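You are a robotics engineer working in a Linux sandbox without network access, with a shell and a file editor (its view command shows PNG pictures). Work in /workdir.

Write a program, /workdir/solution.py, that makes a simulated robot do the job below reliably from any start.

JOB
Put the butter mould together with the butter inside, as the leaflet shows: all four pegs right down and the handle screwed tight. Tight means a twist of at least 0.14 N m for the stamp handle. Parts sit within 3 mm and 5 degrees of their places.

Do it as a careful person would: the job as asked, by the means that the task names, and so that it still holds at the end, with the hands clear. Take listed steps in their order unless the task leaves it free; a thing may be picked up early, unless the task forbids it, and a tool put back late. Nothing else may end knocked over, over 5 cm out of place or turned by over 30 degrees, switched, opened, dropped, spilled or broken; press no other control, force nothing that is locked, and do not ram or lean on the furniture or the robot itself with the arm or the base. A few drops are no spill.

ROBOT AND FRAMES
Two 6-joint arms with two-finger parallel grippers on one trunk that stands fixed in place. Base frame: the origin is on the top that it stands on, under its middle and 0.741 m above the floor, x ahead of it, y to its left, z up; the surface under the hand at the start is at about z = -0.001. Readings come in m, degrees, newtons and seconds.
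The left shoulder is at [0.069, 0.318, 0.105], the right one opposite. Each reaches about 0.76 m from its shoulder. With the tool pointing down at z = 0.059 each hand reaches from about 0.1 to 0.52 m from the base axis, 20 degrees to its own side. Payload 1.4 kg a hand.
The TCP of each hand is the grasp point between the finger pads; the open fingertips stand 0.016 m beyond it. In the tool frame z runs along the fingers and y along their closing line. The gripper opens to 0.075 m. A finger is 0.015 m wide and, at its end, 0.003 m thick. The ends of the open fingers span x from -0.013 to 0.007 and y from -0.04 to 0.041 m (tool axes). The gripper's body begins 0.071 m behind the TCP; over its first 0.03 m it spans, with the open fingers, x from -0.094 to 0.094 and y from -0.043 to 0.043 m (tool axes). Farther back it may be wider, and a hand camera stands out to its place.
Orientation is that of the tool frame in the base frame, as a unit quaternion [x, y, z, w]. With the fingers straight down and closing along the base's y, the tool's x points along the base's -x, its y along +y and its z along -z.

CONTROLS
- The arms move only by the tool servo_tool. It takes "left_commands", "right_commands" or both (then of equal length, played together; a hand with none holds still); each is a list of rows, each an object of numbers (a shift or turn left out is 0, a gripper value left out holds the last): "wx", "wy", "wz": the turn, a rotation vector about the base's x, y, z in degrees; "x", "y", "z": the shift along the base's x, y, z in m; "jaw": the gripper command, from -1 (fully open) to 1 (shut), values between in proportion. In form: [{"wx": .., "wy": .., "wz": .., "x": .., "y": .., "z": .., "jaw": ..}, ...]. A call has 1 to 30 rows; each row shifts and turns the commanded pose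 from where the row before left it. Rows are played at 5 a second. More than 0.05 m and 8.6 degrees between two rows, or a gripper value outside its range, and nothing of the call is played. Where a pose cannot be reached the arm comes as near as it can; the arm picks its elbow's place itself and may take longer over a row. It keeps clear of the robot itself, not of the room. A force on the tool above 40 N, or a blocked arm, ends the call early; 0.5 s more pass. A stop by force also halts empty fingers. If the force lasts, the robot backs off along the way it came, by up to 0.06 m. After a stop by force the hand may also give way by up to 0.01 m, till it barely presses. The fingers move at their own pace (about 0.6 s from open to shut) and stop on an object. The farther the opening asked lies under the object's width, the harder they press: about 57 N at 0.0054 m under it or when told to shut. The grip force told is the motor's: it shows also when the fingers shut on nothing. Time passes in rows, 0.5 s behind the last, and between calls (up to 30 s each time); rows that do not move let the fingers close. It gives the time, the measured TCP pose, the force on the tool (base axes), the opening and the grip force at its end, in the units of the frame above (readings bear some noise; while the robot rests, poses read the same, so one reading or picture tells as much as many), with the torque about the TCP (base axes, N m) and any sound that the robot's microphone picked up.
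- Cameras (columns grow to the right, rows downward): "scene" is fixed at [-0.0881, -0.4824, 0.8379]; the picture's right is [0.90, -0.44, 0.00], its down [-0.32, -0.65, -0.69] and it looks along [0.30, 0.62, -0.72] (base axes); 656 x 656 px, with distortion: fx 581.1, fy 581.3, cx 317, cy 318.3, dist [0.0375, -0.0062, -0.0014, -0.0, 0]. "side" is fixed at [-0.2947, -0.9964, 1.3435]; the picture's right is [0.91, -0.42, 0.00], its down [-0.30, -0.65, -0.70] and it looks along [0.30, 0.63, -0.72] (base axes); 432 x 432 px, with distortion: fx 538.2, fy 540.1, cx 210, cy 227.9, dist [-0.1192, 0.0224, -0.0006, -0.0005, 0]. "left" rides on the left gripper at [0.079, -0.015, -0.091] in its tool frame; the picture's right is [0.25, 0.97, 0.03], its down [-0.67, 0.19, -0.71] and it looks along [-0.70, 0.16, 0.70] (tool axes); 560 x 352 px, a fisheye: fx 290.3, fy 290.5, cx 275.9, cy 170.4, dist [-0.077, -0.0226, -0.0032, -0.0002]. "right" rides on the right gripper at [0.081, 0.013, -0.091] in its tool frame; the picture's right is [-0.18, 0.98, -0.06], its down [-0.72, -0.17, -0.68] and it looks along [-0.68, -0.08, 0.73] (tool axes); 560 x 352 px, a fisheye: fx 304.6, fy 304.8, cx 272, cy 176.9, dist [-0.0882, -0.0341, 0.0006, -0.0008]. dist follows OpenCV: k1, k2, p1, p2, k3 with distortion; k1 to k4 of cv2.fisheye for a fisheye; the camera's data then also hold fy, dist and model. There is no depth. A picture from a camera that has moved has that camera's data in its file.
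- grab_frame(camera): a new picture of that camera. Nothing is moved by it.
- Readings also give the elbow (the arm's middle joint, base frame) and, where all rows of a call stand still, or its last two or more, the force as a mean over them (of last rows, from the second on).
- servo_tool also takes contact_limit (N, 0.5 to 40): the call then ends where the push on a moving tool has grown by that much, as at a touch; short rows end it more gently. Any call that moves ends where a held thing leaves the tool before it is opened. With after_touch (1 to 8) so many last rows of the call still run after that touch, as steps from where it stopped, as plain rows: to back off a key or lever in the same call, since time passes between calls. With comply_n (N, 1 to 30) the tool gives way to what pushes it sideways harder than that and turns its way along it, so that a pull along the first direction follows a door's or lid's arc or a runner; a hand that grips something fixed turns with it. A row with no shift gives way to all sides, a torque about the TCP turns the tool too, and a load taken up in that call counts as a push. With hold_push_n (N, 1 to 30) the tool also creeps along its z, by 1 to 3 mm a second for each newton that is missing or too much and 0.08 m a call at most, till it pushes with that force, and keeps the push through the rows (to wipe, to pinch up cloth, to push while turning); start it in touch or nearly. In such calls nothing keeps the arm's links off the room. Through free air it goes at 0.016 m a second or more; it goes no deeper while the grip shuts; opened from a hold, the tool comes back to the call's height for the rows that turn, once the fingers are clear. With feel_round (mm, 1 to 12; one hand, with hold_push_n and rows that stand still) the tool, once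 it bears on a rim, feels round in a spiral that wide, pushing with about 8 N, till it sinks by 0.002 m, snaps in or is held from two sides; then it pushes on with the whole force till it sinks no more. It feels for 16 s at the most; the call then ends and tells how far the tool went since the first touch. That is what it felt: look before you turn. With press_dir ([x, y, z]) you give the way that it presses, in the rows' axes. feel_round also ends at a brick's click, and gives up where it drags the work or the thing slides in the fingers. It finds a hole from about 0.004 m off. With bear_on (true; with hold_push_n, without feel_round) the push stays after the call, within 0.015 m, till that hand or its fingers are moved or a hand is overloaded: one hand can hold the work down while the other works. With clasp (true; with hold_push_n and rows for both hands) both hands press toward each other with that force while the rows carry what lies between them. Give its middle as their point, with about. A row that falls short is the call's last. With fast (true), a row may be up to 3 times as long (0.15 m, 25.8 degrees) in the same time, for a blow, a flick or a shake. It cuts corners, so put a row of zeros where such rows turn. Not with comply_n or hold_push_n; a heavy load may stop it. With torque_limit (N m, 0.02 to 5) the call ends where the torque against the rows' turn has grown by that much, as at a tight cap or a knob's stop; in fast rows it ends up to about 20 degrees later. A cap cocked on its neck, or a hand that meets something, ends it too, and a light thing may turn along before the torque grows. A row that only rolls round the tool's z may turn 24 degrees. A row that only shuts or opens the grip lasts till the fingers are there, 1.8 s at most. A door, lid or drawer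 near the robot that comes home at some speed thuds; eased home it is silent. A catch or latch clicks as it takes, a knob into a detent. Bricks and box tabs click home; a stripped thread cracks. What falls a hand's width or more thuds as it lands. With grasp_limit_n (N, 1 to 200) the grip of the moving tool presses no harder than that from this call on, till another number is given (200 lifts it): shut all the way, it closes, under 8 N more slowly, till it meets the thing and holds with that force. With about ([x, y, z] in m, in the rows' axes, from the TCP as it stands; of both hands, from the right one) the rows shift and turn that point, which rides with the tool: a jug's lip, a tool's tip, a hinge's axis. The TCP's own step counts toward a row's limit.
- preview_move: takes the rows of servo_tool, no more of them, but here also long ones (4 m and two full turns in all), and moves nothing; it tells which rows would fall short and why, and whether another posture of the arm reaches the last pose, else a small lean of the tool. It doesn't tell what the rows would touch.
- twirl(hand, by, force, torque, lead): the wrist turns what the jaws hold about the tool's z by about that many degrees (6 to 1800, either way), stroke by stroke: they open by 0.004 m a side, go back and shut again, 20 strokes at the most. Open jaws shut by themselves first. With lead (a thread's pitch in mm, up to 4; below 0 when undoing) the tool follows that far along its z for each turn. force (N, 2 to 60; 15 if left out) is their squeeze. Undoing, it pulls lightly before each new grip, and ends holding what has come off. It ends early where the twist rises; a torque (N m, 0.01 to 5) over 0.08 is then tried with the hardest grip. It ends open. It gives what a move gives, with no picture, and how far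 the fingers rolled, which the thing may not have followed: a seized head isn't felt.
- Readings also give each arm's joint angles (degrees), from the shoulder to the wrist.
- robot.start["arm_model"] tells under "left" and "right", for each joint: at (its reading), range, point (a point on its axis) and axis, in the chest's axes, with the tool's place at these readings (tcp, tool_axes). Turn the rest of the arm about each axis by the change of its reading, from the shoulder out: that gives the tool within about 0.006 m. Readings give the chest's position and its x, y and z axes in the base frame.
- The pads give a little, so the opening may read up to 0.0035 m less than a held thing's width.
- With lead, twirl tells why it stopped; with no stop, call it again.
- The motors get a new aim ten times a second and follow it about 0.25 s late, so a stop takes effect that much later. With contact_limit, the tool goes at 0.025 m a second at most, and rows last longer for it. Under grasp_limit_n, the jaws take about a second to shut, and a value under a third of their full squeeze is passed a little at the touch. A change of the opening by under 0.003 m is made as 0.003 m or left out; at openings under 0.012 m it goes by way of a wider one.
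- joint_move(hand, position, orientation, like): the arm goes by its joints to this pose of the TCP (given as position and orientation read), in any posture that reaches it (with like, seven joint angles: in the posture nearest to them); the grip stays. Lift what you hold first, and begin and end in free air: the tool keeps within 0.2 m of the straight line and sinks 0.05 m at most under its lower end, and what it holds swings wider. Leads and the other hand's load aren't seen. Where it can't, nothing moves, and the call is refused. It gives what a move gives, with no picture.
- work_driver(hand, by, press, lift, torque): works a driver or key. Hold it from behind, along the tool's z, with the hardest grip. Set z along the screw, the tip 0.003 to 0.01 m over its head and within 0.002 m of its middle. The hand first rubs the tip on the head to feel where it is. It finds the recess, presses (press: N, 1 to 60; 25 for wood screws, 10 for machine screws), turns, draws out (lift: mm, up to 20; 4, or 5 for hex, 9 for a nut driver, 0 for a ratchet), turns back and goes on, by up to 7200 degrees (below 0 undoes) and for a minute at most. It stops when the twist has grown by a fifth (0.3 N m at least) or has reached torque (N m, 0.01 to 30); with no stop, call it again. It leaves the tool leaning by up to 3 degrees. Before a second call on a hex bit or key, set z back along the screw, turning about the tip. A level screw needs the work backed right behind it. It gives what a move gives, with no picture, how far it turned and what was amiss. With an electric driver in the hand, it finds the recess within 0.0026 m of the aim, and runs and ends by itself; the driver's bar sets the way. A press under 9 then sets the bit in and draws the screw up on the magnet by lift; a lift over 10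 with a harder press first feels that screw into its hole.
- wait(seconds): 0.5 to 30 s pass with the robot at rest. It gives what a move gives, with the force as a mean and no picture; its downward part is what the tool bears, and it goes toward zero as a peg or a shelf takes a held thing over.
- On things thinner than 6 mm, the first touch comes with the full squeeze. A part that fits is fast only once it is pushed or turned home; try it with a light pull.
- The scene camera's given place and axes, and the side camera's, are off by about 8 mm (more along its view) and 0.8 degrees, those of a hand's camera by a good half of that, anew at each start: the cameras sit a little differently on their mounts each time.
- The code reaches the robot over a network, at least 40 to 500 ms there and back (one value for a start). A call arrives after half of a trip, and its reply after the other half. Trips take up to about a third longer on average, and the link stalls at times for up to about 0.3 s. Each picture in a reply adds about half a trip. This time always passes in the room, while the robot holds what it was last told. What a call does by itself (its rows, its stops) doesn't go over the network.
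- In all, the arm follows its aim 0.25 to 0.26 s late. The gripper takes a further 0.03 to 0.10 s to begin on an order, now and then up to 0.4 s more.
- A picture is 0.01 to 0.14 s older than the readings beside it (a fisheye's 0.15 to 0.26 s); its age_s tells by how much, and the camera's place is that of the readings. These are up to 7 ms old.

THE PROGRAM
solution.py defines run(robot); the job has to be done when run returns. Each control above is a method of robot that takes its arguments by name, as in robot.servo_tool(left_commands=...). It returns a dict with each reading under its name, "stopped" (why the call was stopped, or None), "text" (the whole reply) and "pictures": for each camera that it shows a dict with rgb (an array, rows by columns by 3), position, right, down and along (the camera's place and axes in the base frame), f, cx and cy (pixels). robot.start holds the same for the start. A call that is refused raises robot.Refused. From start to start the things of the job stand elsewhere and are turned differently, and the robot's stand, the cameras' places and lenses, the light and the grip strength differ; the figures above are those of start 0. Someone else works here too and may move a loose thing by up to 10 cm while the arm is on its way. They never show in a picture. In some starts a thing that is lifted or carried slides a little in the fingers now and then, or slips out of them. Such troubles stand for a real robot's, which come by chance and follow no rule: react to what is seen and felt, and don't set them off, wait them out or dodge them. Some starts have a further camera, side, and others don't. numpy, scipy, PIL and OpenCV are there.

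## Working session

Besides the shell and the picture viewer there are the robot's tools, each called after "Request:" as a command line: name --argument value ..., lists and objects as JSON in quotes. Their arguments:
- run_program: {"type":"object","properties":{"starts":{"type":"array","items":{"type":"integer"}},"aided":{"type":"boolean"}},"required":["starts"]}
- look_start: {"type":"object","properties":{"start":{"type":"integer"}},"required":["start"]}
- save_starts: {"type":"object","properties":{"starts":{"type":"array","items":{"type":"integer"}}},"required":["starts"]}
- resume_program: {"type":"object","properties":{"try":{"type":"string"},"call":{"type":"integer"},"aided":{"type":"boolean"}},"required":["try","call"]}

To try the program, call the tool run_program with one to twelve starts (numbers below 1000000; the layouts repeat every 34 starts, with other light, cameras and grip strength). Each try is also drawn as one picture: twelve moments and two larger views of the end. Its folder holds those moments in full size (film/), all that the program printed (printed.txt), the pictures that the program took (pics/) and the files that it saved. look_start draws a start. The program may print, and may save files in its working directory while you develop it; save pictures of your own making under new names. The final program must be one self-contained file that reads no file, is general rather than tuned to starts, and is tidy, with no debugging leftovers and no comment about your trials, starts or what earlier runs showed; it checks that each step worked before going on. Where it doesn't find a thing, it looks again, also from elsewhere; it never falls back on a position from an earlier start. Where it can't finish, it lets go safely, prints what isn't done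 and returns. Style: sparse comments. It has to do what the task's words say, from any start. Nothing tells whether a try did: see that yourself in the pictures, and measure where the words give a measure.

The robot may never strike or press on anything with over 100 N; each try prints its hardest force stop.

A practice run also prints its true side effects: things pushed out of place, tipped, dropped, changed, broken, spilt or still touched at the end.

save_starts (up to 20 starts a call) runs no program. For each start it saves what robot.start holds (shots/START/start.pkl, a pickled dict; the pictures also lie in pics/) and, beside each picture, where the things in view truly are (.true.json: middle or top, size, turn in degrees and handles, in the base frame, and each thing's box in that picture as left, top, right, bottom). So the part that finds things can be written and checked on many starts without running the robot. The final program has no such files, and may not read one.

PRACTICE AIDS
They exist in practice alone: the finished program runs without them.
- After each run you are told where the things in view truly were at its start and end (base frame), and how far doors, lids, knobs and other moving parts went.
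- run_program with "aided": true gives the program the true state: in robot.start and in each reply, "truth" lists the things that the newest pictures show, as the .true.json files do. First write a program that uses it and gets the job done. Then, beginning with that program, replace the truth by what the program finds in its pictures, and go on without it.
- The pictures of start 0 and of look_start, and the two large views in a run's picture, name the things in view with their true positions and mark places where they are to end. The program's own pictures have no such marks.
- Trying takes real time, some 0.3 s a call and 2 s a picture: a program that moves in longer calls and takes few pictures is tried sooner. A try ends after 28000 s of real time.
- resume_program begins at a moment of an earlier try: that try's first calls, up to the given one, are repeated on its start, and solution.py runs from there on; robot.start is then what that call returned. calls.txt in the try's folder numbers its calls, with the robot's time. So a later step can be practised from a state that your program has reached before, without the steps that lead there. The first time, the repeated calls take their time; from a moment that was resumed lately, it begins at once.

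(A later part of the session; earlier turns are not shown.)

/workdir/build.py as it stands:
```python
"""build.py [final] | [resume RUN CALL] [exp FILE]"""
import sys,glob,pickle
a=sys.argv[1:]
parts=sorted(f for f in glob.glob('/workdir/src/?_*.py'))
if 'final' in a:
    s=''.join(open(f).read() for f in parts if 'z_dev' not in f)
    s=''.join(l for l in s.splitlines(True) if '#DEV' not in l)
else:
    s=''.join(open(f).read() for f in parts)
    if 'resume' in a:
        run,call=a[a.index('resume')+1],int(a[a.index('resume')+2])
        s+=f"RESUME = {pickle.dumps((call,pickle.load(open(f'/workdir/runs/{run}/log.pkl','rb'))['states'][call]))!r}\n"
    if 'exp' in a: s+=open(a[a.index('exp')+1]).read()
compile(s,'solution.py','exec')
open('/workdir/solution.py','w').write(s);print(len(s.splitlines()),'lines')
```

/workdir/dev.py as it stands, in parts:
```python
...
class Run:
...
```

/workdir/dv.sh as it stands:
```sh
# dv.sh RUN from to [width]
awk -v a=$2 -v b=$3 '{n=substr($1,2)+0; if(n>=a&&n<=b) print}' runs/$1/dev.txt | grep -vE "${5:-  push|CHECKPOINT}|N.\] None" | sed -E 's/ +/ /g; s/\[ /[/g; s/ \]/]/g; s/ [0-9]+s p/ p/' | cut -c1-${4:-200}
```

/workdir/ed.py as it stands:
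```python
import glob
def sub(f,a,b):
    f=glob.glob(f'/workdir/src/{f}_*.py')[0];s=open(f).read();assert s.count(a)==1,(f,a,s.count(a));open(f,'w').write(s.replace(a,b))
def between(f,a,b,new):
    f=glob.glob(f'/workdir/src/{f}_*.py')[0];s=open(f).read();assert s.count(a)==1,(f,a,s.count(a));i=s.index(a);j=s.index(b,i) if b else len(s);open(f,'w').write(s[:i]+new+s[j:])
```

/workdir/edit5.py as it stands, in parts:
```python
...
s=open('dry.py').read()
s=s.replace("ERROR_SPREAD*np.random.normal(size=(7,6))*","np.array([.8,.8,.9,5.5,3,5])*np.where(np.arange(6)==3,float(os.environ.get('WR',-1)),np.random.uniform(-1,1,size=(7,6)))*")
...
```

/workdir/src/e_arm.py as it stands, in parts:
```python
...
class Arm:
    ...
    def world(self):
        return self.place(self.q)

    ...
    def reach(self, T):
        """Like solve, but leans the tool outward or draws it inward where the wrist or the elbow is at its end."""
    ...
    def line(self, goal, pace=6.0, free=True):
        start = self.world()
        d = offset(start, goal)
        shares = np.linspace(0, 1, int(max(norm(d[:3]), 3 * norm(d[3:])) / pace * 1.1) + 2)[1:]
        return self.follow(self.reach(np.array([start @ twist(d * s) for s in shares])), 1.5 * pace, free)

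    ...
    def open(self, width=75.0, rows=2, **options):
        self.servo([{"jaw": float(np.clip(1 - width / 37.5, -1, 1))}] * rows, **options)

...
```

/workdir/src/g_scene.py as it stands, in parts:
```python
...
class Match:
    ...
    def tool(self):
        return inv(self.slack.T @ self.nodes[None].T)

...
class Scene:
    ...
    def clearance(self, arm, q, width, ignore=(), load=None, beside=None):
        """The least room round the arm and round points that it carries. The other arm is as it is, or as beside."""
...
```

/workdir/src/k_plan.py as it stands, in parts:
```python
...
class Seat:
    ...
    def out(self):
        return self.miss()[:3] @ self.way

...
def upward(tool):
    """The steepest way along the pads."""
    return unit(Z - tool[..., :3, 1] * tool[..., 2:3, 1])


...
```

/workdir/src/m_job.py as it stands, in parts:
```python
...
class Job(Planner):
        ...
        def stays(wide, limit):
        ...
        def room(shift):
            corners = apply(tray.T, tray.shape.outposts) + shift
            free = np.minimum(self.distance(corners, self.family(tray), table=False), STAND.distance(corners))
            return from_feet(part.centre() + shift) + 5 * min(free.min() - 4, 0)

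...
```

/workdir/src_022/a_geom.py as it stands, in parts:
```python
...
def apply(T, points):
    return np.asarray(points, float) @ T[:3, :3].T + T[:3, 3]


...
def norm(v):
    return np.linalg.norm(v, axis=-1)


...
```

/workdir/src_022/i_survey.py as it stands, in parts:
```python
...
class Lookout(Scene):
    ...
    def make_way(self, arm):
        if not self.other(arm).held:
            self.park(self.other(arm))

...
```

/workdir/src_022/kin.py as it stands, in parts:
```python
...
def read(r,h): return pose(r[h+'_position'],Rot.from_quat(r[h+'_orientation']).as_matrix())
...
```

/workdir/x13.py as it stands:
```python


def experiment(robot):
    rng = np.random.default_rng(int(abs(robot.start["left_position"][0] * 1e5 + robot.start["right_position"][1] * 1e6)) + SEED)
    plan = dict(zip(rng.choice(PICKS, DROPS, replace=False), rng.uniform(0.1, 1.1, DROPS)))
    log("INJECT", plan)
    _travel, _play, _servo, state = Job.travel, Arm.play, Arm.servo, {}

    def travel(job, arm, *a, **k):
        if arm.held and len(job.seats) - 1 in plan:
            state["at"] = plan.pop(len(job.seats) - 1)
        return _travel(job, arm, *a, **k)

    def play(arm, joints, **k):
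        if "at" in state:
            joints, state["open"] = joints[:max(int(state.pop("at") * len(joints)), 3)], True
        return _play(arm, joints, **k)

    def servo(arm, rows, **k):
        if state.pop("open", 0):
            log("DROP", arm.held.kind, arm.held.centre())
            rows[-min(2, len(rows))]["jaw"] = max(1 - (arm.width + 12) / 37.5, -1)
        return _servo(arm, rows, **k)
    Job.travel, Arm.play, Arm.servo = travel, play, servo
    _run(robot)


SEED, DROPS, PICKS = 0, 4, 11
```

View /workdir/pics/m.png

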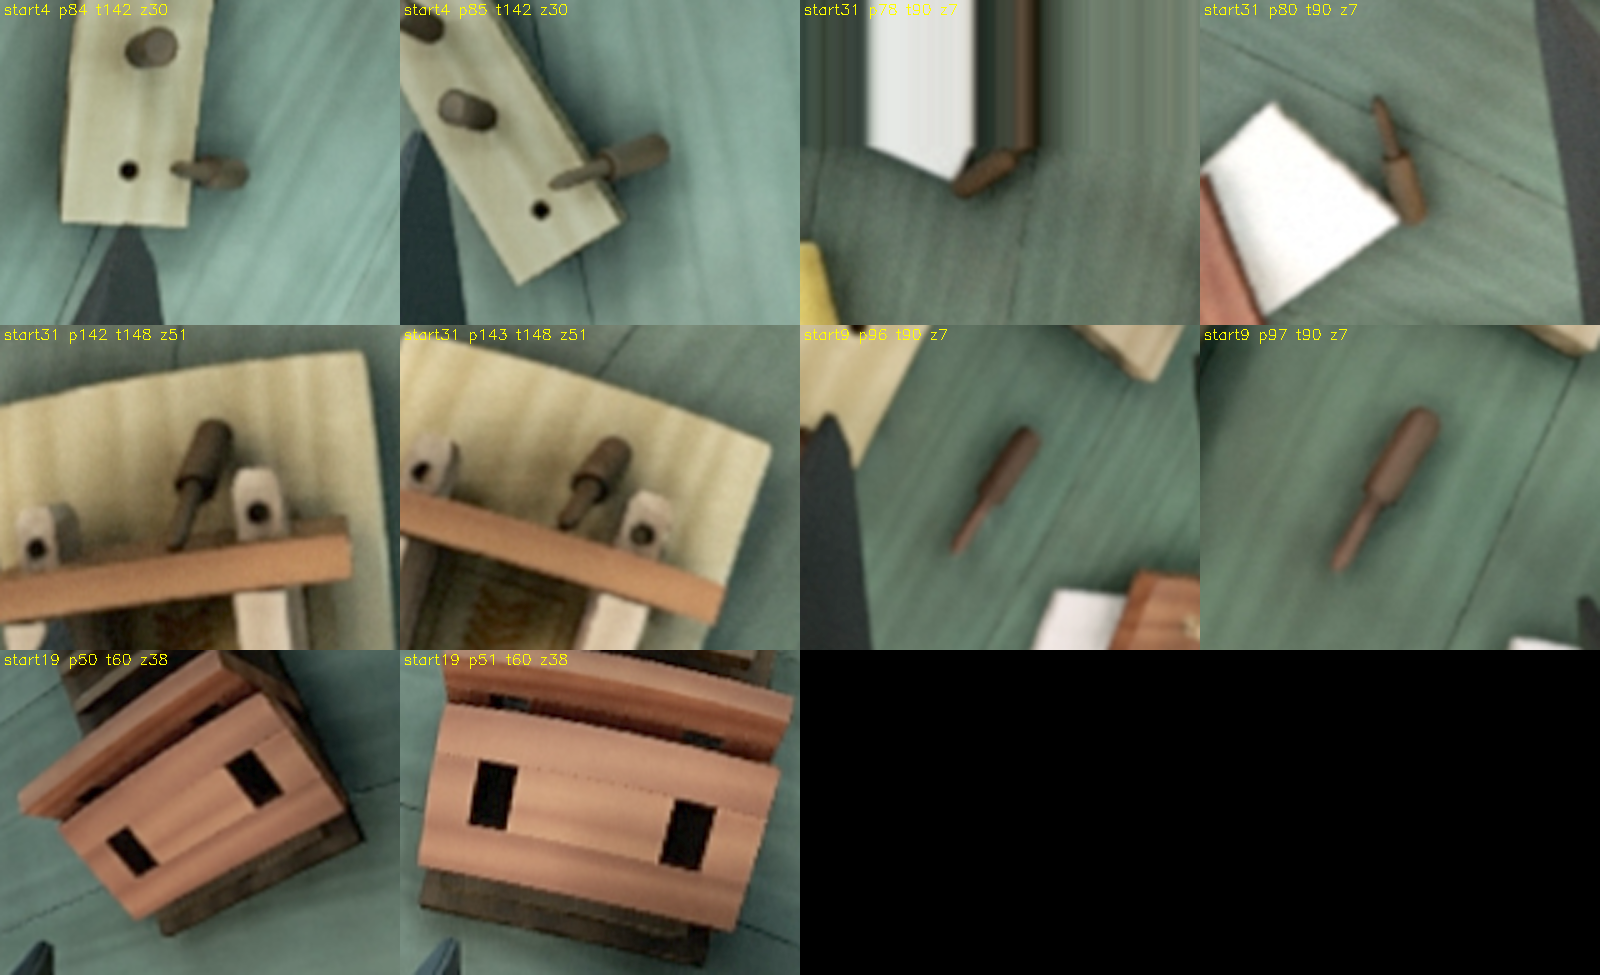

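```bash
cd /workdir && cat > t52.py <<'E'
import re,glob,sys
for d in sorted(glob.glob('runs/'+sys.argv[1])):
    L=open(d+'/dev.txt').read().splitlines();out=[]
    for i,l in enumerate(L):
        m=re.search(r'^\[(\d+) .*LOST (.*)',l)
        if m and ('DROP' in ''.join(L[i-3:i]) or 'gripped' in ''.join(L[i-3:i])):
            n=0
            for k in L[i+1:]:
                if ' find ' in k: n+=1;last=k
                if 'PLAN' in k or 'TROUBLE' in k or 'RESULT' in k and 'True' in k: break
            out.append('%s@%s n=%d %s'%(m[2],m[1],n,re.sub(r' +',' ',last.split(m[2])[-1]) if n else 'seat'))
    print(d[5:],*out[:5],sep='\n   ')
E
python3 t52.py '024*'; grep -l "LOST peg" runs/01[5-9]*/dev.txt runs/022*/dev.txt | wc -l
python3 - <<'E'
from ed import *
between('m','''        self.make_way(arm)
        above = ((apply''','''        if arm.line(goal):''','''        def room(opening, *heights):
            return self.clearance(arm, arm.reach(np.array([tool(up) for up in heights])), opening, [part]).min()

        def roomiest():
            return max(np.minimum(width + np.array([26, 18, 12, 8]), 75), key=lambda w: min(room(w, 4, 15, above), (w - width) / 2))

        self.make_way(arm)
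        above = ((apply(part.world(), part.shape.points) - tool()[:3, 3]) @ upward(tool())).max() + 28
        if room(arm.width, above, above + 20) < 12:
            arm.open(roomiest())
        self.travel(arm, arm.reach(tool(above + 20)))
        if not stays(True, 15):
            return False
        arm.line(tool(above))
        if not stays(False, 6):
            return False
        goal, opening = tool(), roomiest()
        arm.open(opening)
''')
E
sed -i 's/plan = dict(zip(rng.choice(PICKS, DROPS, replace=False), rng.uniform(0.1, 1.1, DROPS)))/plan = dict(zip(rng.choice(PICKS, DROPS, replace=False).tolist(), rng.uniform(0.1, 1.1, DROPS).round(2).tolist()))/; s/^SEED.*/SEED, DROPS, PICKS = 1, 4, [0, 8, 9, 10]/' x13.py; python3 build.py exp x13.py
```

```text
024_start1
   long side@137 n=3  True 0.72+0.96 [548.5 177.3 7.6] left err [-0.5 -1.3 -0.6]
   peg@325 n=2  True 0.50+0.88 [316.4 174.2 28.6] left err [-2.4 -0.2 -1.6]
   peg@391 n=6  True 0.64+0.78 [190.1 128. 6.6] left err [0.9 5. 0.4]
024_start12
   long side@144 n=2  True 0.69+0.90 [554.7 420.3 39.4] left err [-1.7 0.7 2.6]
   end piece@195 n=2  True 0.49+0.88 [475. 299.5 6.8] left err [ 1. -0.5 -0.8]
   peg@372 n=35  False 0.00+0.00 [137.7 120.3 105.1] None err [-31.7 19.7 -65.1]
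024_start19
   end piece@167 n=2  True 0.63+0.80 [218.1 585.3 40.1] left err [ 0.9 -3.3 -2.1]
   rack@356 n=2  True 0.70+0.72 [280.4 596.6 11.3] left err [-0.4 -3.6 -0.3]
   rack@370 n=2  True 0.64+0.65 [281.3 595.7 11.3] left err [-1.3 -2.7 -0.3]
   rack@384 n=2  True 0.71+0.64 [282.9 593.9 11.3] left err [-2.9 -0.9 -0.3]
   rack@398 n=2  True 0.67+0.75 [279.8 595.4 11.3] left err [ 0.2 -2.4 -0.3]
024_start28
   long side@142 n=2  True 0.88+0.94 [379.6 480.6 20.7] left err [ 1.4 -0.6 0.3]
   end piece@211 n=2  True 0.96+0.83 [326.5 71.5 22.7] left err [-2.5 2.5 0.3]
   end piece@334 n=2  True 0.77+0.95 [307.5 385.7 21.3] left err [ 0.5 1.3 -0.3]
   board@371 n=2  True 0.69+0.78 [283. 303.8 18.2] right err [ 2. 0.2 -3.2]
024_start31
   end piece@230 n=2  True 0.96+0.83 [235.7 47.1 18.2] left err [ 0.3 -1.1 -0.2]
   peg@307 n=35  False 0.21+0.60 [ 259.7 -295.9 138.2] None err [-44.7 -77.1 -98.2]
   peg@531 n=35  False 0.44+0.49 [237.2 -81.8 69.1] None err [-27.2 -0.2 -18.1]
024_start4
   long side@105 n=2  True 0.60+0.94 [309.7 482.4 47.8] left err [ 5.3 -0.4 3.2]
   long side@155 n=2  True 0.56+0.96 [448.2 388.1 7.8] left err [ 0.8 -1.1 -0.8]
   peg@331 n=35  False 0.00+0.00 [ 238.6 -105. 113.7] None err [-29.6 -45. -83.7]
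024_start5
   long side@228 n=2  True 0.81+0.95 [460.8 76.3 21.4] left err [ 4.2 -0.3 -0.4]
   peg@412 n=2  True 0.41+0.82 [ 112.3 -483.3 5.9] right err [2.7 8.3 1.1]
024_start9
   long side@136 n=2  True 0.90+0.95 [294.5 283.7 55.3] left err [ 0.5 0.3 -1.3]
   end piece@183 n=2  True 0.78+0.90 [216.4 414.5 25. ] left err [ 1.6 -2.5 2. ]
   end piece@263 n=2  True 0.65+0.87 [232.3 150.5 52.6] left err [ 2.7 2.5 -0.6]
   peg@391 n=37  False 0.00+0.00 [ 278.6 -174.9 6.8] None err [1.4 3.9 0.2]
3
2312 lines
```

Request:
run_program --starts '[2,3,6,8,10,11,13,15]' --aided true

```text
start 2: the program ran to its end; ended at 1508 s after 427 calls; force stops 6, the hardest at 46 N; side effects: none; picture: runs/025_start2/film.png
truly, at the start (base frame, m): mould board middle [0.274, 0.203, 0.01], turned 173.0 degrees; long side middle [0.216, 0.497, 0.037], turned 50.0 degrees; long side middle [0.255, 0.463, 0.037], turned 50.0 degrees; end piece middle [0.137, 0.564, 0.037], turned 50.0 degrees; end piece middle [0.176, 0.53, 0.037], turned 50.0 degrees; peg middle [0.191, 0.004, 0.035], turned 152.0 degrees; peg middle [0.161, -0.03, 0.035], turned 64.0 degrees; peg middle [0.13, -0.065, 0.035], turned -2.0 degrees; peg middle [0.1, -0.099, 0.035], turned -95.0 degrees; butter block middle [0.35, -0.026, 0.025], turned -83.0 degrees; butter stamp middle [0.471, -0.031, 0.011], turned -166.0 degrees; stamp handle middle [0.42, 0.389, 0.011], turned 151.0 degrees; butter tile middle [0.351, -0.037, -0.001], turned -86.0 degrees; leaflet middle [0.705, 0.269, 0.128], turned -96.0 degrees; slotted holder middle [0.196, 0.514, 0.006], turned -130.0 degrees; peg holder middle [0.146, -0.048, 0.013], turned -131.0 degrees
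truly, at the end (base frame, m): mould board middle [0.363, 0.407, 0.01], turned 173.0 degrees; long side middle [0.219, 0.57, 0.037], turned 74.0 degrees; long side middle [0.283, -0.184, 0.027], turned 93.0 degrees; end piece middle [0.119, 0.597, 0.037], turned 74.0 degrees; end piece middle [0.169, 0.583, 0.037], turned 74.0 degrees; peg middle [0.17, 0.027, 0.035], turned -153.0 degrees; peg middle [0.148, -0.014, 0.035], turned 119.0 degrees; peg middle [0.125, -0.054, 0.035], turned -13.0 degrees; peg middle [0.103, -0.094, 0.035], turned -72.0 degrees; butter block middle [0.347, -0.046, 0.025], turned -77.0 degrees; butter stamp middle [0.471, -0.031, 0.011], turned -166.0 degrees; stamp handle middle [0.437, 0.492, 0.011], turned 71.0 degrees; slotted holder middle [0.194, 0.577, 0.006], turned -105.0 degrees; apple cider bottle middle [0.315, -0.782, 0.07], turned -91.0 degrees; cherry cider bottle middle [0.244, -0.882, 0.07], turned -91.0 degrees
Giving up: the long side does not stay in its place.
Not done: long side not in its place, end piece not in its place, long side not in its place, end piece not in its place, peg not in its place, peg not in its place, peg not in its place, peg not in its place, butter not in its place, stamp not in its place, handle not in its place, handle not tight.

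start 3: the program ran to its end; ended at 1392 s after 762 calls; force stops 0; side effects: none; picture: runs/025_start3/film.png
truly, at the start (base frame, m): mould board middle [0.235, 0.113, 0.011], turned -9.0 degrees; long side middle [0.252, 0.448, 0.038], turned 101.0 degrees; long side middle [0.303, 0.458, 0.038], turned 101.0 degrees; end piece middle [0.149, 0.428, 0.038], turned 101.0 degrees; end piece middle [0.201, 0.438, 0.038], turned 101.0 degrees; peg middle [0.207, -0.13, 0.036], turned 180.0 degrees; peg middle [0.203, -0.176, 0.036], turned -95.0 degrees; peg middle [0.2, -0.222, 0.036], turned -34.0 degrees; peg middle [0.197, -0.268, 0.036], turned -98.0 degrees; butter block middle [0.464, -0.011, 0.026], turned -109.0 degrees; butter stamp middle [0.485, 0.355, 0.012], turned 62.0 degrees; stamp handle middle [0.431, 0.199, 0.012], turned -86.0 degrees; peg holder middle [0.202, -0.199, 0.014], turned -94.0 degrees; slotted holder middle [0.226, 0.443, 0.007], turned -79.0 degrees; butter tile middle [0.448, -0.071, 0.0], turned -102.0 degrees; leaflet middle [0.651, 0.049, 0.129], turned -93.0 degrees
truly, at the end (base frame, m): mould board middle [0.235, 0.113, 0.011], turned -9.0 degrees; long side middle [0.24, 0.149, 0.048], turned -9.0 degrees; long side middle [0.229, 0.077, 0.048], turned -9.0 degrees; end piece middle [0.297, 0.104, 0.048], turned -99.0 degrees; end piece middle [0.174, 0.123, 0.048], turned -99.0 degrees; peg middle [0.315, 0.137, 0.064], turned -124.0 degrees; peg middle [0.166, 0.161, 0.064], turned -40.0 degrees; peg middle [0.304, 0.065, 0.064], turned 140.0 degrees; peg middle [0.154, 0.09, 0.064], turned -104.0 degrees; butter block middle [0.439, 0.052, 0.027], turned -87.0 degrees; butter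 stamp middle [0.485, 0.355, 0.012], turned 62.0 degrees; stamp handle middle [0.431, 0.199, 0.012], turned -86.0 degrees; slotted holder middle [0.226, 0.443, 0.007], turned -79.0 degrees; peg holder middle [0.202, -0.199, 0.014], turned -94.0 degrees
Giving up: the butter does not stay in its place.
Not done: butter not in its place, stamp not in its place, handle not in its place, handle not tight.

start 6: the program ran to its end; ended at 352 s after 119 calls; force stops 0; side effects: none; picture: runs/025_start6/film.png
truly, at the start (base frame, m): 
truly, at the end (base frame, m): mould board middle [0.277, 0.14, 0.013], turned -172.0 degrees; long side middle [0.346, 0.427, 0.041], turned 95.0 degrees; long side middle [0.388, 0.37, 0.035], turned 97.0 degrees; end piece middle [0.246, 0.417, 0.04], turned 96.0 degrees; end piece middle [0.298, 0.422, 0.04], turned 96.0 degrees; peg middle [0.229, -0.018, 0.038], turned -66.0 degrees; peg middle [0.219, -0.064, 0.038], turned -24.0 degrees; peg middle [0.209, -0.108, 0.038], turned 176.0 degrees; peg middle [0.199, -0.153, 0.038], turned -54.0 degrees; butter block middle [0.311, -0.287, 0.02], turned 143.0 degrees; butter stamp middle [0.541, 0.36, 0.014], turned 101.0 degrees; stamp handle middle [0.5, 0.116, 0.014], turned -118.0 degrees; slotted holder middle [0.323, 0.425, 0.009], turned -84.0 degrees; apple cider bottle middle [0.327, -0.84, 0.073], turned -91.0 degrees
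Giving up: no hand can take the long side.
Not done: long side not in its place, end piece not in its place, long side not in its place, end piece not in its place, peg not in its place, peg not in its place, peg not in its place, peg not in its place, butter not in its place, stamp not in its place, handle not in its place, handle not tight.

start 8: the program ran to its end; ended at 1596 s after 764 calls; force stops 0; side effects: none; picture: runs/025_start8/film.png
truly, at the start (base frame, m): mould board middle [0.313, 0.152, 0.013], turned -87.0 degrees; long side middle [0.286, 0.441, 0.04], turned 113.0 degrees; long side middle [0.333, 0.461, 0.04], turned 113.0 degrees; end piece middle [0.19, 0.401, 0.04], turned 113.0 degrees; end piece middle [0.238, 0.421, 0.04], turned 113.0 degrees; peg middle [0.162, -0.055, 0.038], turned -119.0 degrees; peg middle [0.168, -0.1, 0.038], turned 134.0 degrees; peg middle [0.175, -0.146, 0.038], turned -100.0 degrees; peg middle [0.181, -0.191, 0.038], turned -83.0 degrees; butter block middle [0.45, -0.232, 0.025], turned 127.0 degrees; butter stamp middle [0.516, 0.078, 0.014], turned -110.0 degrees; stamp handle middle [0.507, 0.326, 0.014], turned 56.0 degrees; slotted holder middle [0.262, 0.431, 0.009], turned -67.0 degrees; butter tile middle [0.407, -0.147, 0.002], turned -121.0 degrees; peg holder middle [0.172, -0.123, 0.016], turned -82.0 degrees; leaflet middle [0.707, -0.03, 0.131], turned -84.0 degrees
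truly, at the end (base frame, m): mould board middle [0.313, 0.151, 0.013], turned -87.0 degrees; long side middle [0.276, 0.15, 0.05], turned 93.0 degrees; long side middle [0.349, 0.154, 0.05], turned 93.0 degrees; end piece middle [0.309, 0.213, 0.05], turned -177.0 degrees; end piece middle [0.316, 0.09, 0.05], turned -177.0 degrees; peg middle [0.353, 0.078, 0.066], turned -66.0 degrees; peg middle [0.345, 0.23, 0.066], turned 39.0 degrees; peg middle [0.272, 0.226, 0.066], turned -104.0 degrees; peg middle [0.281, 0.075, 0.066], turned -148.0 degrees; butter block middle [0.313, 0.152, 0.05], turned 95.0 degrees; butter stamp middle [0.505, 0.204, 0.014], turned 178.0 degrees; stamp handle middle [0.507, 0.326, 0.014], turned 56.0 degrees; slotted holder middle [0.262, 0.431, 0.009], turned -67.0 degrees
Giving up: the stamp does not stay in its place.
Not done: stamp not in its place, handle not in its place, handle not tight.

start 10: the program ran to its end; ended at 2493 s after 1111 calls; force stops 0; side effects: none; picture: runs/025_start10/film.png
truly, at the start (base frame, m): mould board middle [0.242, -0.095, 0.005], turned -45.0 degrees; long side middle [0.201, 0.193, 0.032], turned 133.0 degrees; long side middle [0.239, 0.228, 0.032], turned 133.0 degrees; end piece middle [0.125, 0.122, 0.032], turned 133.0 degrees; end piece middle [0.163, 0.157, 0.032], turned 133.0 degrees; peg middle [0.324, -0.342, 0.03], turned -103.0 degrees; peg middle [0.365, -0.363, 0.03], turned -51.0 degrees; peg middle [0.406, -0.383, 0.03], turned 136.0 degrees; peg middle [0.447, -0.404, 0.03], turned -170.0 degrees; butter block middle [0.525, -0.164, 0.02], turned 38.0 degrees; butter stamp middle [0.454, 0.019, 0.006], turned 91.0 degrees; stamp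 handle middle [0.405, 0.105, 0.006], turned -22.0 degrees; peg holder middle [0.385, -0.373, 0.008], turned -27.0 degrees; leaflet middle [0.584, 0.166, 0.123], turned -53.0 degrees; butter tile middle [0.543, -0.219, -0.006], turned -43.0 degrees; slotted holder middle [0.182, 0.175, 0.001], turned -47.0 degrees
truly, at the end (base frame, m): mould board middle [0.242, -0.095, 0.005], turned -45.0 degrees; long side middle [0.217, -0.121, 0.042], turned -44.0 degrees; long side middle [0.268, -0.069, 0.042], turned -45.0 degrees; end piece middle [0.198, -0.052, 0.042], turned 45.0 degrees; end piece middle [0.286, -0.139, 0.042], turned 46.0 degrees; peg middle [0.321, -0.122, 0.058], turned 89.0 degrees; peg middle [0.271, -0.174, 0.058], turned 23.0 degrees; peg middle [0.163, -0.068, 0.058], turned 89.0 degrees; peg middle [0.213, -0.016, 0.058], turned -125.0 degrees; butter block middle [0.243, -0.097, 0.042], turned 135.0 degrees; butter stamp middle [0.241, -0.092, 0.08], turned 135.0 degrees; stamp handle middle [0.269, -0.115, 0.096], turned -116.0 degrees; lid middle [0.404, 0.472, 0.116], turned -48.0 degrees; stoneware jar middle [0.404, 0.472, 0.051], turned -48.0 degrees; peg holder middle [0.385, -0.373, 0.008], turned -27.0 degrees
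Giving up: the handle is not to be found.
Not done: handle not in its place, handle not tight.

start 11: the program ran to its end; ended at 1884 s after 721 calls; force stops 0; side effects: none; picture: runs/025_start11/film.png
truly, at the start (base frame, m): mould board middle [0.319, 0.12, 0.012], turned 178.0 degrees; long side middle [0.407, 0.454, 0.039], turned 77.0 degrees; long side middle [0.458, 0.442, 0.039], turned 77.0 degrees; end piece middle [0.306, 0.478, 0.039], turned 77.0 degrees; end piece middle [0.356, 0.466, 0.039], turned 77.0 degrees; peg middle [0.215, -0.051, 0.037], turned -21.0 degrees; peg middle [0.192, -0.09, 0.037], turned 68.0 degrees; peg middle [0.168, -0.129, 0.037], turned 127.0 degrees; peg middle [0.144, -0.169, 0.037], turned -122.0 degrees; butter block middle [0.372, -0.202, 0.019], turned -152.0 degrees; butter stamp middle [0.534, 0.377, 0.013], turned 78.0 degrees; stamp handle middle [0.356, 0.319, 0.013], turned 87.0 degrees; slotted holder middle [0.382, 0.46, 0.008], turned -103.0 degrees; butter tile middle [0.409, -0.065, 0.001], turned -148.0 degrees; peg holder middle [0.18, -0.11, 0.015], turned -121.0 degrees
truly, at the end (base frame, m): mould board middle [0.319, 0.12, 0.012], turned 178.0 degrees; long side middle [0.321, 0.157, 0.049], turned -2.0 degrees; long side middle [0.319, 0.083, 0.049], turned -2.0 degrees; end piece middle [0.381, 0.117, 0.049], turned -91.0 degrees; end piece middle [0.257, 0.122, 0.049], turned -92.0 degrees; peg middle [0.395, 0.08, 0.065], turned -166.0 degrees; peg middle [0.243, 0.086, 0.065], turned 73.0 degrees; peg middle [0.245, 0.16, 0.065], turned 102.0 degrees; peg middle [0.397, 0.154, 0.065], turned -68.0 degrees; butter block middle [0.319, 0.12, 0.049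], turned -1.0 degrees; butter stamp middle [0.319, 0.12, 0.087], turned -5.0 degrees; stamp handle middle [0.319, 0.12, 0.112], turned 38.0 degrees; slotted holder middle [0.384, 0.459, 0.008], turned -103.0 degrees; apple cider bottle middle [0.354, -0.821, 0.072], turned -90.0 degrees
The mould is together and the handle is tight.

start 13: the program ran to its end; ended at 2257 s after 991 calls; force stops 0; side effects: none; picture: runs/025_start13/film.png
truly, at the start (base frame, m): mould board middle [0.285, 0.331, 0.007], turned 128.0 degrees; long side middle [0.585, 0.464, 0.034], turned 15.0 degrees; long side middle [0.599, 0.414, 0.034], turned 15.0 degrees; end piece middle [0.557, 0.565, 0.034], turned 16.0 degrees; end piece middle [0.571, 0.514, 0.034], turned 15.0 degrees; peg middle [0.256, 0.112, 0.032], turned 39.0 degrees; peg middle [0.223, 0.08, 0.032], turned 155.0 degrees; peg middle [0.19, 0.048, 0.032], turned 134.0 degrees; peg middle [0.157, 0.016, 0.032], turned -123.0 degrees; butter block middle [0.323, -0.092, 0.022], turned 121.0 degrees; butter stamp middle [0.412, 0.097, 0.008], turned -1.0 degrees; stamp handle middle [0.487, 0.199, 0.007], turned -95.0 degrees; butter tile middle [0.303, -0.049, -0.004], turned -122.0 degrees; leaflet middle [0.654, -0.011, 0.124], turned -137.0 degrees; peg holder middle [0.206, 0.064, 0.01], turned -136.0 degrees; slotted holder middle [0.578, 0.489, 0.003], turned -165.0 degrees
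truly, at the end (base frame, m): mould board middle [0.285, 0.331, 0.007], turned 128.0 degrees; long side middle [0.313, 0.354, 0.044], turned -52.0 degrees; long side middle [0.256, 0.309, 0.044], turned -52.0 degrees; end piece middle [0.246, 0.379, 0.044], turned 38.0 degrees; end piece middle [0.323, 0.283, 0.044], turned 38.0 degrees; peg middle [0.36, 0.294, 0.06], turned 88.0 degrees; peg middle [0.265, 0.413, 0.06], turned 58.0 degrees; peg middle [0.208, 0.368, 0.06], turned 42.0 degrees; peg middle [0.303, 0.25, 0.06], turned -37.0 degrees; butter block middle [0.286, 0.331, 0.044], turned 130.0 degrees; butter stamp middle [0.284, 0.331, 0.082], turned -52.0 degrees; stamp handle middle [0.393, 0.27, 0.028], turned -69.0 degrees
Giving up: the handle is not to be found.
Not done: handle not in its place, handle not tight.

start 15: the program ran to its end; ended at 2010 s after 814 calls; force stops 0; side effects: none; picture: runs/025_start15/film.png
truly, at the start (base frame, m): mould board middle [0.397, 0.208, 0.014], turned -105.0 degrees; long side middle [0.622, 0.407, 0.041], turned 27.0 degrees; long side middle [0.645, 0.361, 0.041], turned 27.0 degrees; end piece middle [0.575, 0.5, 0.041], turned 27.0 degrees; end piece middle [0.598, 0.453, 0.041], turned 27.0 degrees; peg middle [0.164, 0.181, 0.039], turned -26.0 degrees; peg middle [0.135, 0.145, 0.039], turned 50.0 degrees; peg middle [0.107, 0.109, 0.039], turned 20.0 degrees; peg middle [0.078, 0.073, 0.039], turned -130.0 degrees; butter block middle [0.42, -0.067, 0.021], turned -112.0 degrees; butter stamp middle [0.278, -0.093, 0.023], turned 153.0 degrees; stamp handle middle [0.516, 0.103, 0.014], turned 143.0 degrees; butter tile middle [0.273, -0.071, 0.003], turned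 -109.0 degrees; leaflet middle [0.627, -0.108, 0.131], turned -128.0 degrees; slotted holder middle [0.61, 0.43, 0.01], turned -153.0 degrees; peg holder middle [0.121, 0.127, 0.017], turned -128.0 degrees
truly, at the end (base frame, m): mould board middle [0.396, 0.209, 0.014], turned -106.0 degrees; long side middle [0.431, 0.199, 0.051], turned -106.0 degrees; long side middle [0.361, 0.218, 0.051], turned -106.0 degrees; end piece middle [0.38, 0.149, 0.051], turned -15.0 degrees; end piece middle [0.412, 0.268, 0.051], turned -16.0 degrees; peg middle [0.411, 0.126, 0.067], turned 59.0 degrees; peg middle [0.452, 0.272, 0.067], turned -18.0 degrees; peg middle [0.341, 0.145, 0.067], turned -78.0 degrees; peg middle [0.382, 0.291, 0.067], turned 162.0 degrees; butter block middle [0.396, 0.208, 0.051], turned -104.0 degrees; butter stamp middle [0.396, 0.209, 0.089], turned -107.0 degrees; stamp handle middle [0.396, 0.209, 0.114], turned 53.0 degrees
The mould is together and the handle is tight.
```

```bash
cd /workdir && python3 t52.py '025*' | cut -c1-110; sh dv.sh 025_start2 96 160 150 "  push|CHECKPOINT| look |heard" | head -40
```

```text
025_start10
   long side@108 n=2  True 0.82+0.92 [242.5 66.4 22.6] left err [ 1.5 2.6 -0.6]
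   butter@423 n=2  True 0.88+0.90 [ 539.4 -146.1 29.1] right err [-0.4 1.1 -0.1]
   stamp@478 n=2  True 0.94+0.96 [456.5 21.2 14.9] left err [-2.5 -1.2 1.1]
   stamp@514 n=2  True 0.91+0.94 [417.9 -93.5 14.7] right err [1.1 1.5 1.3]
   handle@560 n=2  True 0.75+0.74 [ 178.3 -194.1 23.8] right err [2.7 2.1 1.2]
025_start11
   long side@113 n=2  True 0.55+0.87 [294.6 37.2 23.7] left err [ 2.4 -0.2 -0.7]
   butter@467 n=2  True 0.80+0.95 [ 305.7 -183.4 25.1] right err [ 2.3 1.4 -3.1]
   stamp@527 n=0 seat
   handle@564 n=3  True 0.78+0.88 [270.6 284.2 15.5] left err [ 0.4 -1.2 -0.5]
025_start13
   long side@107 n=2  True 0.75+0.93 [474.5 423. 32.7] left err [ 1.5 -0. 0.3]
   butter@446 n=3  True 0.48+0.89 [398.9 165.1 40.3] left err [ 2.1 1.9 -9.3]
   stamp@500 n=2  True 0.97+0.85 [406.2 93.8 16.1] left err [-0.2 3.2 -0.1]
   handle@540 n=35  False 0.00+0.00 [307.6 188.4 325.2] None err [ 85.4 81.6 -289.2]
025_start15
   long side@104 n=2  True 0.77+0.86 [511.9 270.7 10.6] left err [ 0.1 -1.7 11.4]
   butter@497 n=2  True 0.93+0.95 [413.2 -62.1 24.9] right err [ 2.8 -1.9 -2.9]
   stamp@577 n=2  True 0.89+0.90 [275.7 -86. 22.4] right err [ 2.3 -2. 1.6]
   handle@625 n=2  True 0.87+0.92 [546.5 72. 14.5] left err [3.5 3. 0.5]
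025_start2
   long side@111 n=8  True 0.31+0.92 [279.9 272.3 27.3] left err [0.1 1.7 2.7]
025_start3
   long side@106 n=2  True 0.82+0.85 [294.7 312.8 32.8] left err [ 0.3 -2.8 -0.8]
   butter@416 n=2  True 0.86+0.76 [430.1 48.4 15.1] left err [-6.1 -0.4 15.9]
   butter@441 n=2  True 0.86+0.77 [430.6 50.6 15.7] left err [-6.6 -2.6 15.3]
   butter@463 n=2  True 0.82+0.76 [430.4 50.1 9.9] left err [-5.4 -2.1 21.1]
   butter@484 n=2  True 0.84+0.78 [430.4 54.7 7.8] left err [-4.4 -6.7 23.2]
025_start6
   long side@111 n=2  True 0.70+0.94 [389.5 369.3 36.9] left err [-1.5 0.7 0.1]
025_start8
   long side@109 n=2  True 0.49+0.90 [335.5 461.5 40.2] left err [-1.5 -0.5 1.8]
   butter@387 n=2  True 1.01+0.96 [273.7 -82. 24.6] right err [ 0.3 2. -2.6]
   stamp@436 n=12  True 0.63+0.77 [475.8 203.4 28.2] left err [ -0.8 -1.4 -12.2]
   stamp@480 n=2  True 0.82+0.92 [482. 201.9 31.8] left err [ -0. 2.1 -15.8]
   stamp@494 n=2  True 0.81+0.85 [478.7 201.3 33.1] left err [ 0.3 3.7 -17.1]
[96 p31 m133] find butter True 0.85+0.93 [348.2 -27.5 29.] right err [1.8 1.5 1.]
[96 p31 m145] find stamp True 0.96+0.90 [476.8 -33.4 16.7] right err [-5.8 2.4 -0.7]
[98 p32 m148] find stamp True 1.02+0.94 [470.6 -31.4 15.2] right err [0.4 0.4 0.8]
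[98 p32 m160] find handle True 0.95+0.81 [421.3 391. 15.6] left err [-1.3 -2. 0.4]
[102 p33 m166] find handle True 0.88+0.88 [419.5 389.7 14.2] left err [0.5 -0.7 1.8]
[102 p33 m166] PLAN long side left tilt -0 cost 0.7 direct
[104 p34 m167] part 0.90/119 err [0.4 -0.8 0.]
[106 p35 m168] part 0.92/139 err [0.5 -0.6 0.1]
[109 p35 m168] gripped 13.4 56.2 [0.7 -0.2 -1.2 0. -0.3 0.]
[110 p35 m168] DROP long side [253.3 462.8 71.5]
[111 p35 m168] LOST long side
[115 p36 m192] find long side True 0.33+0.92 [280.5 273.3 27.1] left err [-0.5 0.7 2.9]
[117 p37 m216] find long side False 0.30+0.91 [280.5 273.3 27.1] None err [-0.5 0.7 2.9]
[119 p38 m240] find long side False 0.34+0.86 [280.5 273.3 27.1] None err [-0.5 0.7 2.9]
[123 p39 m264] find long side True 0.37+0.93 [282.8 274.1 23.2] right err [-2.8 -0.1 6.8]
[127 p40 m288] find long side False 0.30+0.88 [282.8 274.1 23.2] None err [-2.8 -0.1 6.8]
[129 p41 m312] find long side False 0.25+0.84 [282.8 274.1 23.2] None err [-2.8 -0.1 6.8]
[132 p42 m336] find long side True 0.36+0.90 [280.5 272.9 27.5] left err [-0.5 1.1 2.5]
[134 p43 m360] find long side True 0.31+0.92 [279.9 272.3 27.3] left err [0.1 1.7 2.7]
[134 p43 m360] PLAN long side left tilt -180 cost 130.8 direct
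[136 p44 m361] part 0.87/147 err [0.6 1. -0.4]
[138 p45 m362] part 0.88/157 err [0.6 1.1 -0.4]
[141 p45 m362] gripped 63.3 56.0 [1.1 0.7 -0.5 0.2 0.1 0.3]
[142 p45 m362] MEET [-63.5 -48.8 45.9 -50.9 0.9 -89.2] [8.1 10. 32.] [-26. -0. 14.6]
[148 p47 m364] part 0.75/112 err [-3.6 0.8 -2.2]
[150 p48 m365] part 0.69/122 err [-0.8 1.1 -2.3]
[158 p48 m365] gripped 13.4 55.9 [0.1 0.2 -1. -0.1 -0.8 -0.2]
```

```bash
cd /workdir && sh dv.sh 025_start2 158 215 170 "  push|CHECKPOINT|heard" | head -30; python3 - <<'E'
from dev import *
r=Run('025_start2');last={}
for p,d in enumerate(r.pics):
    for u in d['truth'] or []:
        if u['name'] in('mould board','slotted holder','peg holder','butter block','stamp handle'):
            c=np.array(u['centre'])
            if norm(c-last.setdefault(u['name'],c))>.005: print(p,u['name'],c*1000,end='; ');last[u['name']]=c
E
```

```text
[158 p48 m365] gripped 13.4 55.9 [0.1 0.2 -1. -0.1 -0.8 -0.2]
[165 p49 m366] look 0.87 slack [0.6 -1.9 13.8 1.7 -0.8 -0.2] | board 0.87/280 [1. -2.1 -0. 0. -0. 0.1] | long side 0.35/75 [3.3 -1.2 -2.3 -0.1 0.4 0.9]
[165 p49 m384] slide? long side 0.35 -> 0.89 [0.5 0.9 -5.8 0.4 -4.9 -0.2] TAKEN
[167 p50 m385] look 0.90 slack [-0. -2. 15. 1.9 -1.1 -0.1] | board 0.90/322 [0.4 0.1 -0. 0. -0. 0.] | long side 0.94/139 [1.3 0.7 0.3 0.4 -5.2 -0.7]
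[171 p50 m385] SAYS servo_tool ['the right forearm leant on something, up to 39 N', 'hardest press of base, trunk or arm so far: 38 N', 'stopped in row 22 (right hand): t
[172 p51 m386] look 0.71 slack [-0.5 2.1 0.4 0. -0.1 -0.1] | board 0.71/174 [-1. 0.4 0. -0. -0. -0.4] | long side 0.83/141 [0.3 -0.3 0.9 -0.4 -1.1 -0.1]
[173 p51 m386] SAYS servo_tool ['the right forearm leant on something, up to 12 N', 'hardest press of base, trunk or arm so far: 38 N', 'stopped in row 6 (right hand): th
[174 p52 m387] look 0.47 slack [-0.1 -0.2 1. -0.4 0.9 -0.5] | board 0.47/161 [-0.3 -1. 0. -0. 0. 1.6] | long side 0.84/141 [0. 0. -0.6 0. 0.6 0.1]
[174 p52 m387] LOST board
[176 p53 m390] find board True 0.50+0.88 [274.3 204.7 18.1] right err [0.7 1.3 -3.1]
[178 p54 m393] find board True 0.70+0.90 [273.6 204.5 18.1] right err [1.4 1.5 -3.1]
[182 p55 m394] look 0.92 slack [-0.9 -1.2 10.2 1.3 -0.8 0.] | board 0.92/352 [1.9 -0.8 -0. 0. -0. 0.3] | long side 0.93/144 [2. 0.1 3. 0. -4.4 0.1]
[187 p55 m394] SAYS servo_tool ['the right forearm leant on something, up to 13 N', 'hardest press of base, trunk or arm so far: 38 N', 'stopped in row 24 (right hand): t
[188 p56 m395] look 0.12 slack [-0.1 -0.4 0.2 -0.2 -0.4 0.1] | board 0.12/110 [-0. -0.1 -0. 0. -0. -1.] | long side 0.90/143 [0.4 -0.2 0.7 -0.2 -0.9 -0.1]
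[188 p56 m395] LOST board
[190 p57 m398] find board True 0.84+0.90 [314.6 284.4 18.1] right err [0.4 1.6 -3.1]
[192 p58 m401] find board True 0.59+0.87 [314.3 285.6 18.1] right err [0.7 0.4 -3.1]
[194 p59 m402] look 0.90 slack [-1.6 -0.5 7.9 0.6 -0.7 0.1] | board 0.90/345 [3.1 1.2 -0. 0. 0. 0.3] | long side 0.89/142 [0.1 -0.3 0. -0.3 -0.2 -0.1]
[198 p59 m402] SAYS servo_tool ['the right forearm leant on something, up to 44 N', 'hardest press of base, trunk or arm so far: 43 N', 'stopped in row 21 (right hand): t
[199 p60 m403] look 0.53 slack [-1.8 -2.3 1.8 0.6 -0.6 -0.2] | board 0.53/161 [-1.8 -2. 0. 0. -0. -0.9] | long side 0.86/143 [0.4 0. 0.3 0.1 -0.7 -0.1]
[200 p60 m403] SAYS servo_tool ['the right forearm leant on something, up to 27 N', 'hardest press of base, trunk or arm so far: 43 N', 'stopped in row 3 (right hand): th
[201 p61 m404] look 0.54 slack [-1. 0.6 0.8 0.3 -0. -0.3] | board 0.54/158 [-1.3 -0.4 0. 0. 0. -0.1] | long side 0.82/143 [-0. -0. -0. 0. -0. 0.]
[201 p61 m404] settled [42.7 57.8 103.3 71.7 -22.6 -5.4] true [39.7 14.7 126.] t76 err [7.9 22.5 -5.5]
[202 p61 m404] SAYS servo_tool ['the right forearm leant on something, up to 25 N', 'hardest press of base, trunk or arm so far: 43 N', 'stopped in row 3 (right hand): th
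[202 p61 m404] settled [42.9 52.8 105.9 71. -20.5 -5.6] [0. 0. 0.]
[204 p62 m405] look 0.74 slack [0.1 -0. 0.6 0.6 -0.4 -0.] | board 0.74/107 [0. -0.6 0. 0. -0. -0.6] | long side 0.84/144 [-0. 0. -0.2 0. 0. 0.]
[204 p62 m405] pecked [39.5 54.3 149. 57. -16. -3.8] [39.9 52.5 0.] [-5.8, -8.0, 9.6] true [37.8 11.7 183.] t60 err [6.7 20.2 -2.4]
[206 p62 m405] SAYS servo_tool ['the right forearm leant on something, up to 22 N', 'hardest press of base, trunk or arm so far: 43 N', 'stopped in row 30 (right hand): t
[207 p62 m405] SAYS servo_tool ['the right forearm leant on something, up to 40 N', 'hardest press of base, trunk or arm so far: 43 N', 'stopped in row 8 (right hand): th
[208 p63 m406] look 0.00 slack [0. 0. 0. 0. 0. 0.] | board 0.00/0 [0. 0. 0. 0. 0. 0.] | long side 0.78/145 [0.1 -0.1 0.2 -0.2 0. 0.]
51 peg holder [137. -33.  13.]; 56 mould board [315. 286.  10.]; 60 mould board [324. 312.  10.]; 60 stamp handle [428. 410.  11.]; 67 mould board [344. 357.  10.]; 67 stamp handle [432. 444.  11.]; 67 slotted holder [195. 540.   6.]; 73 mould board [344. 362.  10.]; 73 slotted holder [196. 546.   6.]; 78 mould board [346. 369.  10.]; 78 stamp handle [435. 449.  11.]; 78 slotted holder [196. 554.   6.]; 95 butter block [354. -29.  25.]; 102 butter block [356. -36.  25.]; 107 mould board [363. 407.  10.]; 107 butter block [347. -46.  25.]; 107 stamp handle [437. 492.  11.]; 107 slotted holder [194. 577.   6.]; 
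```

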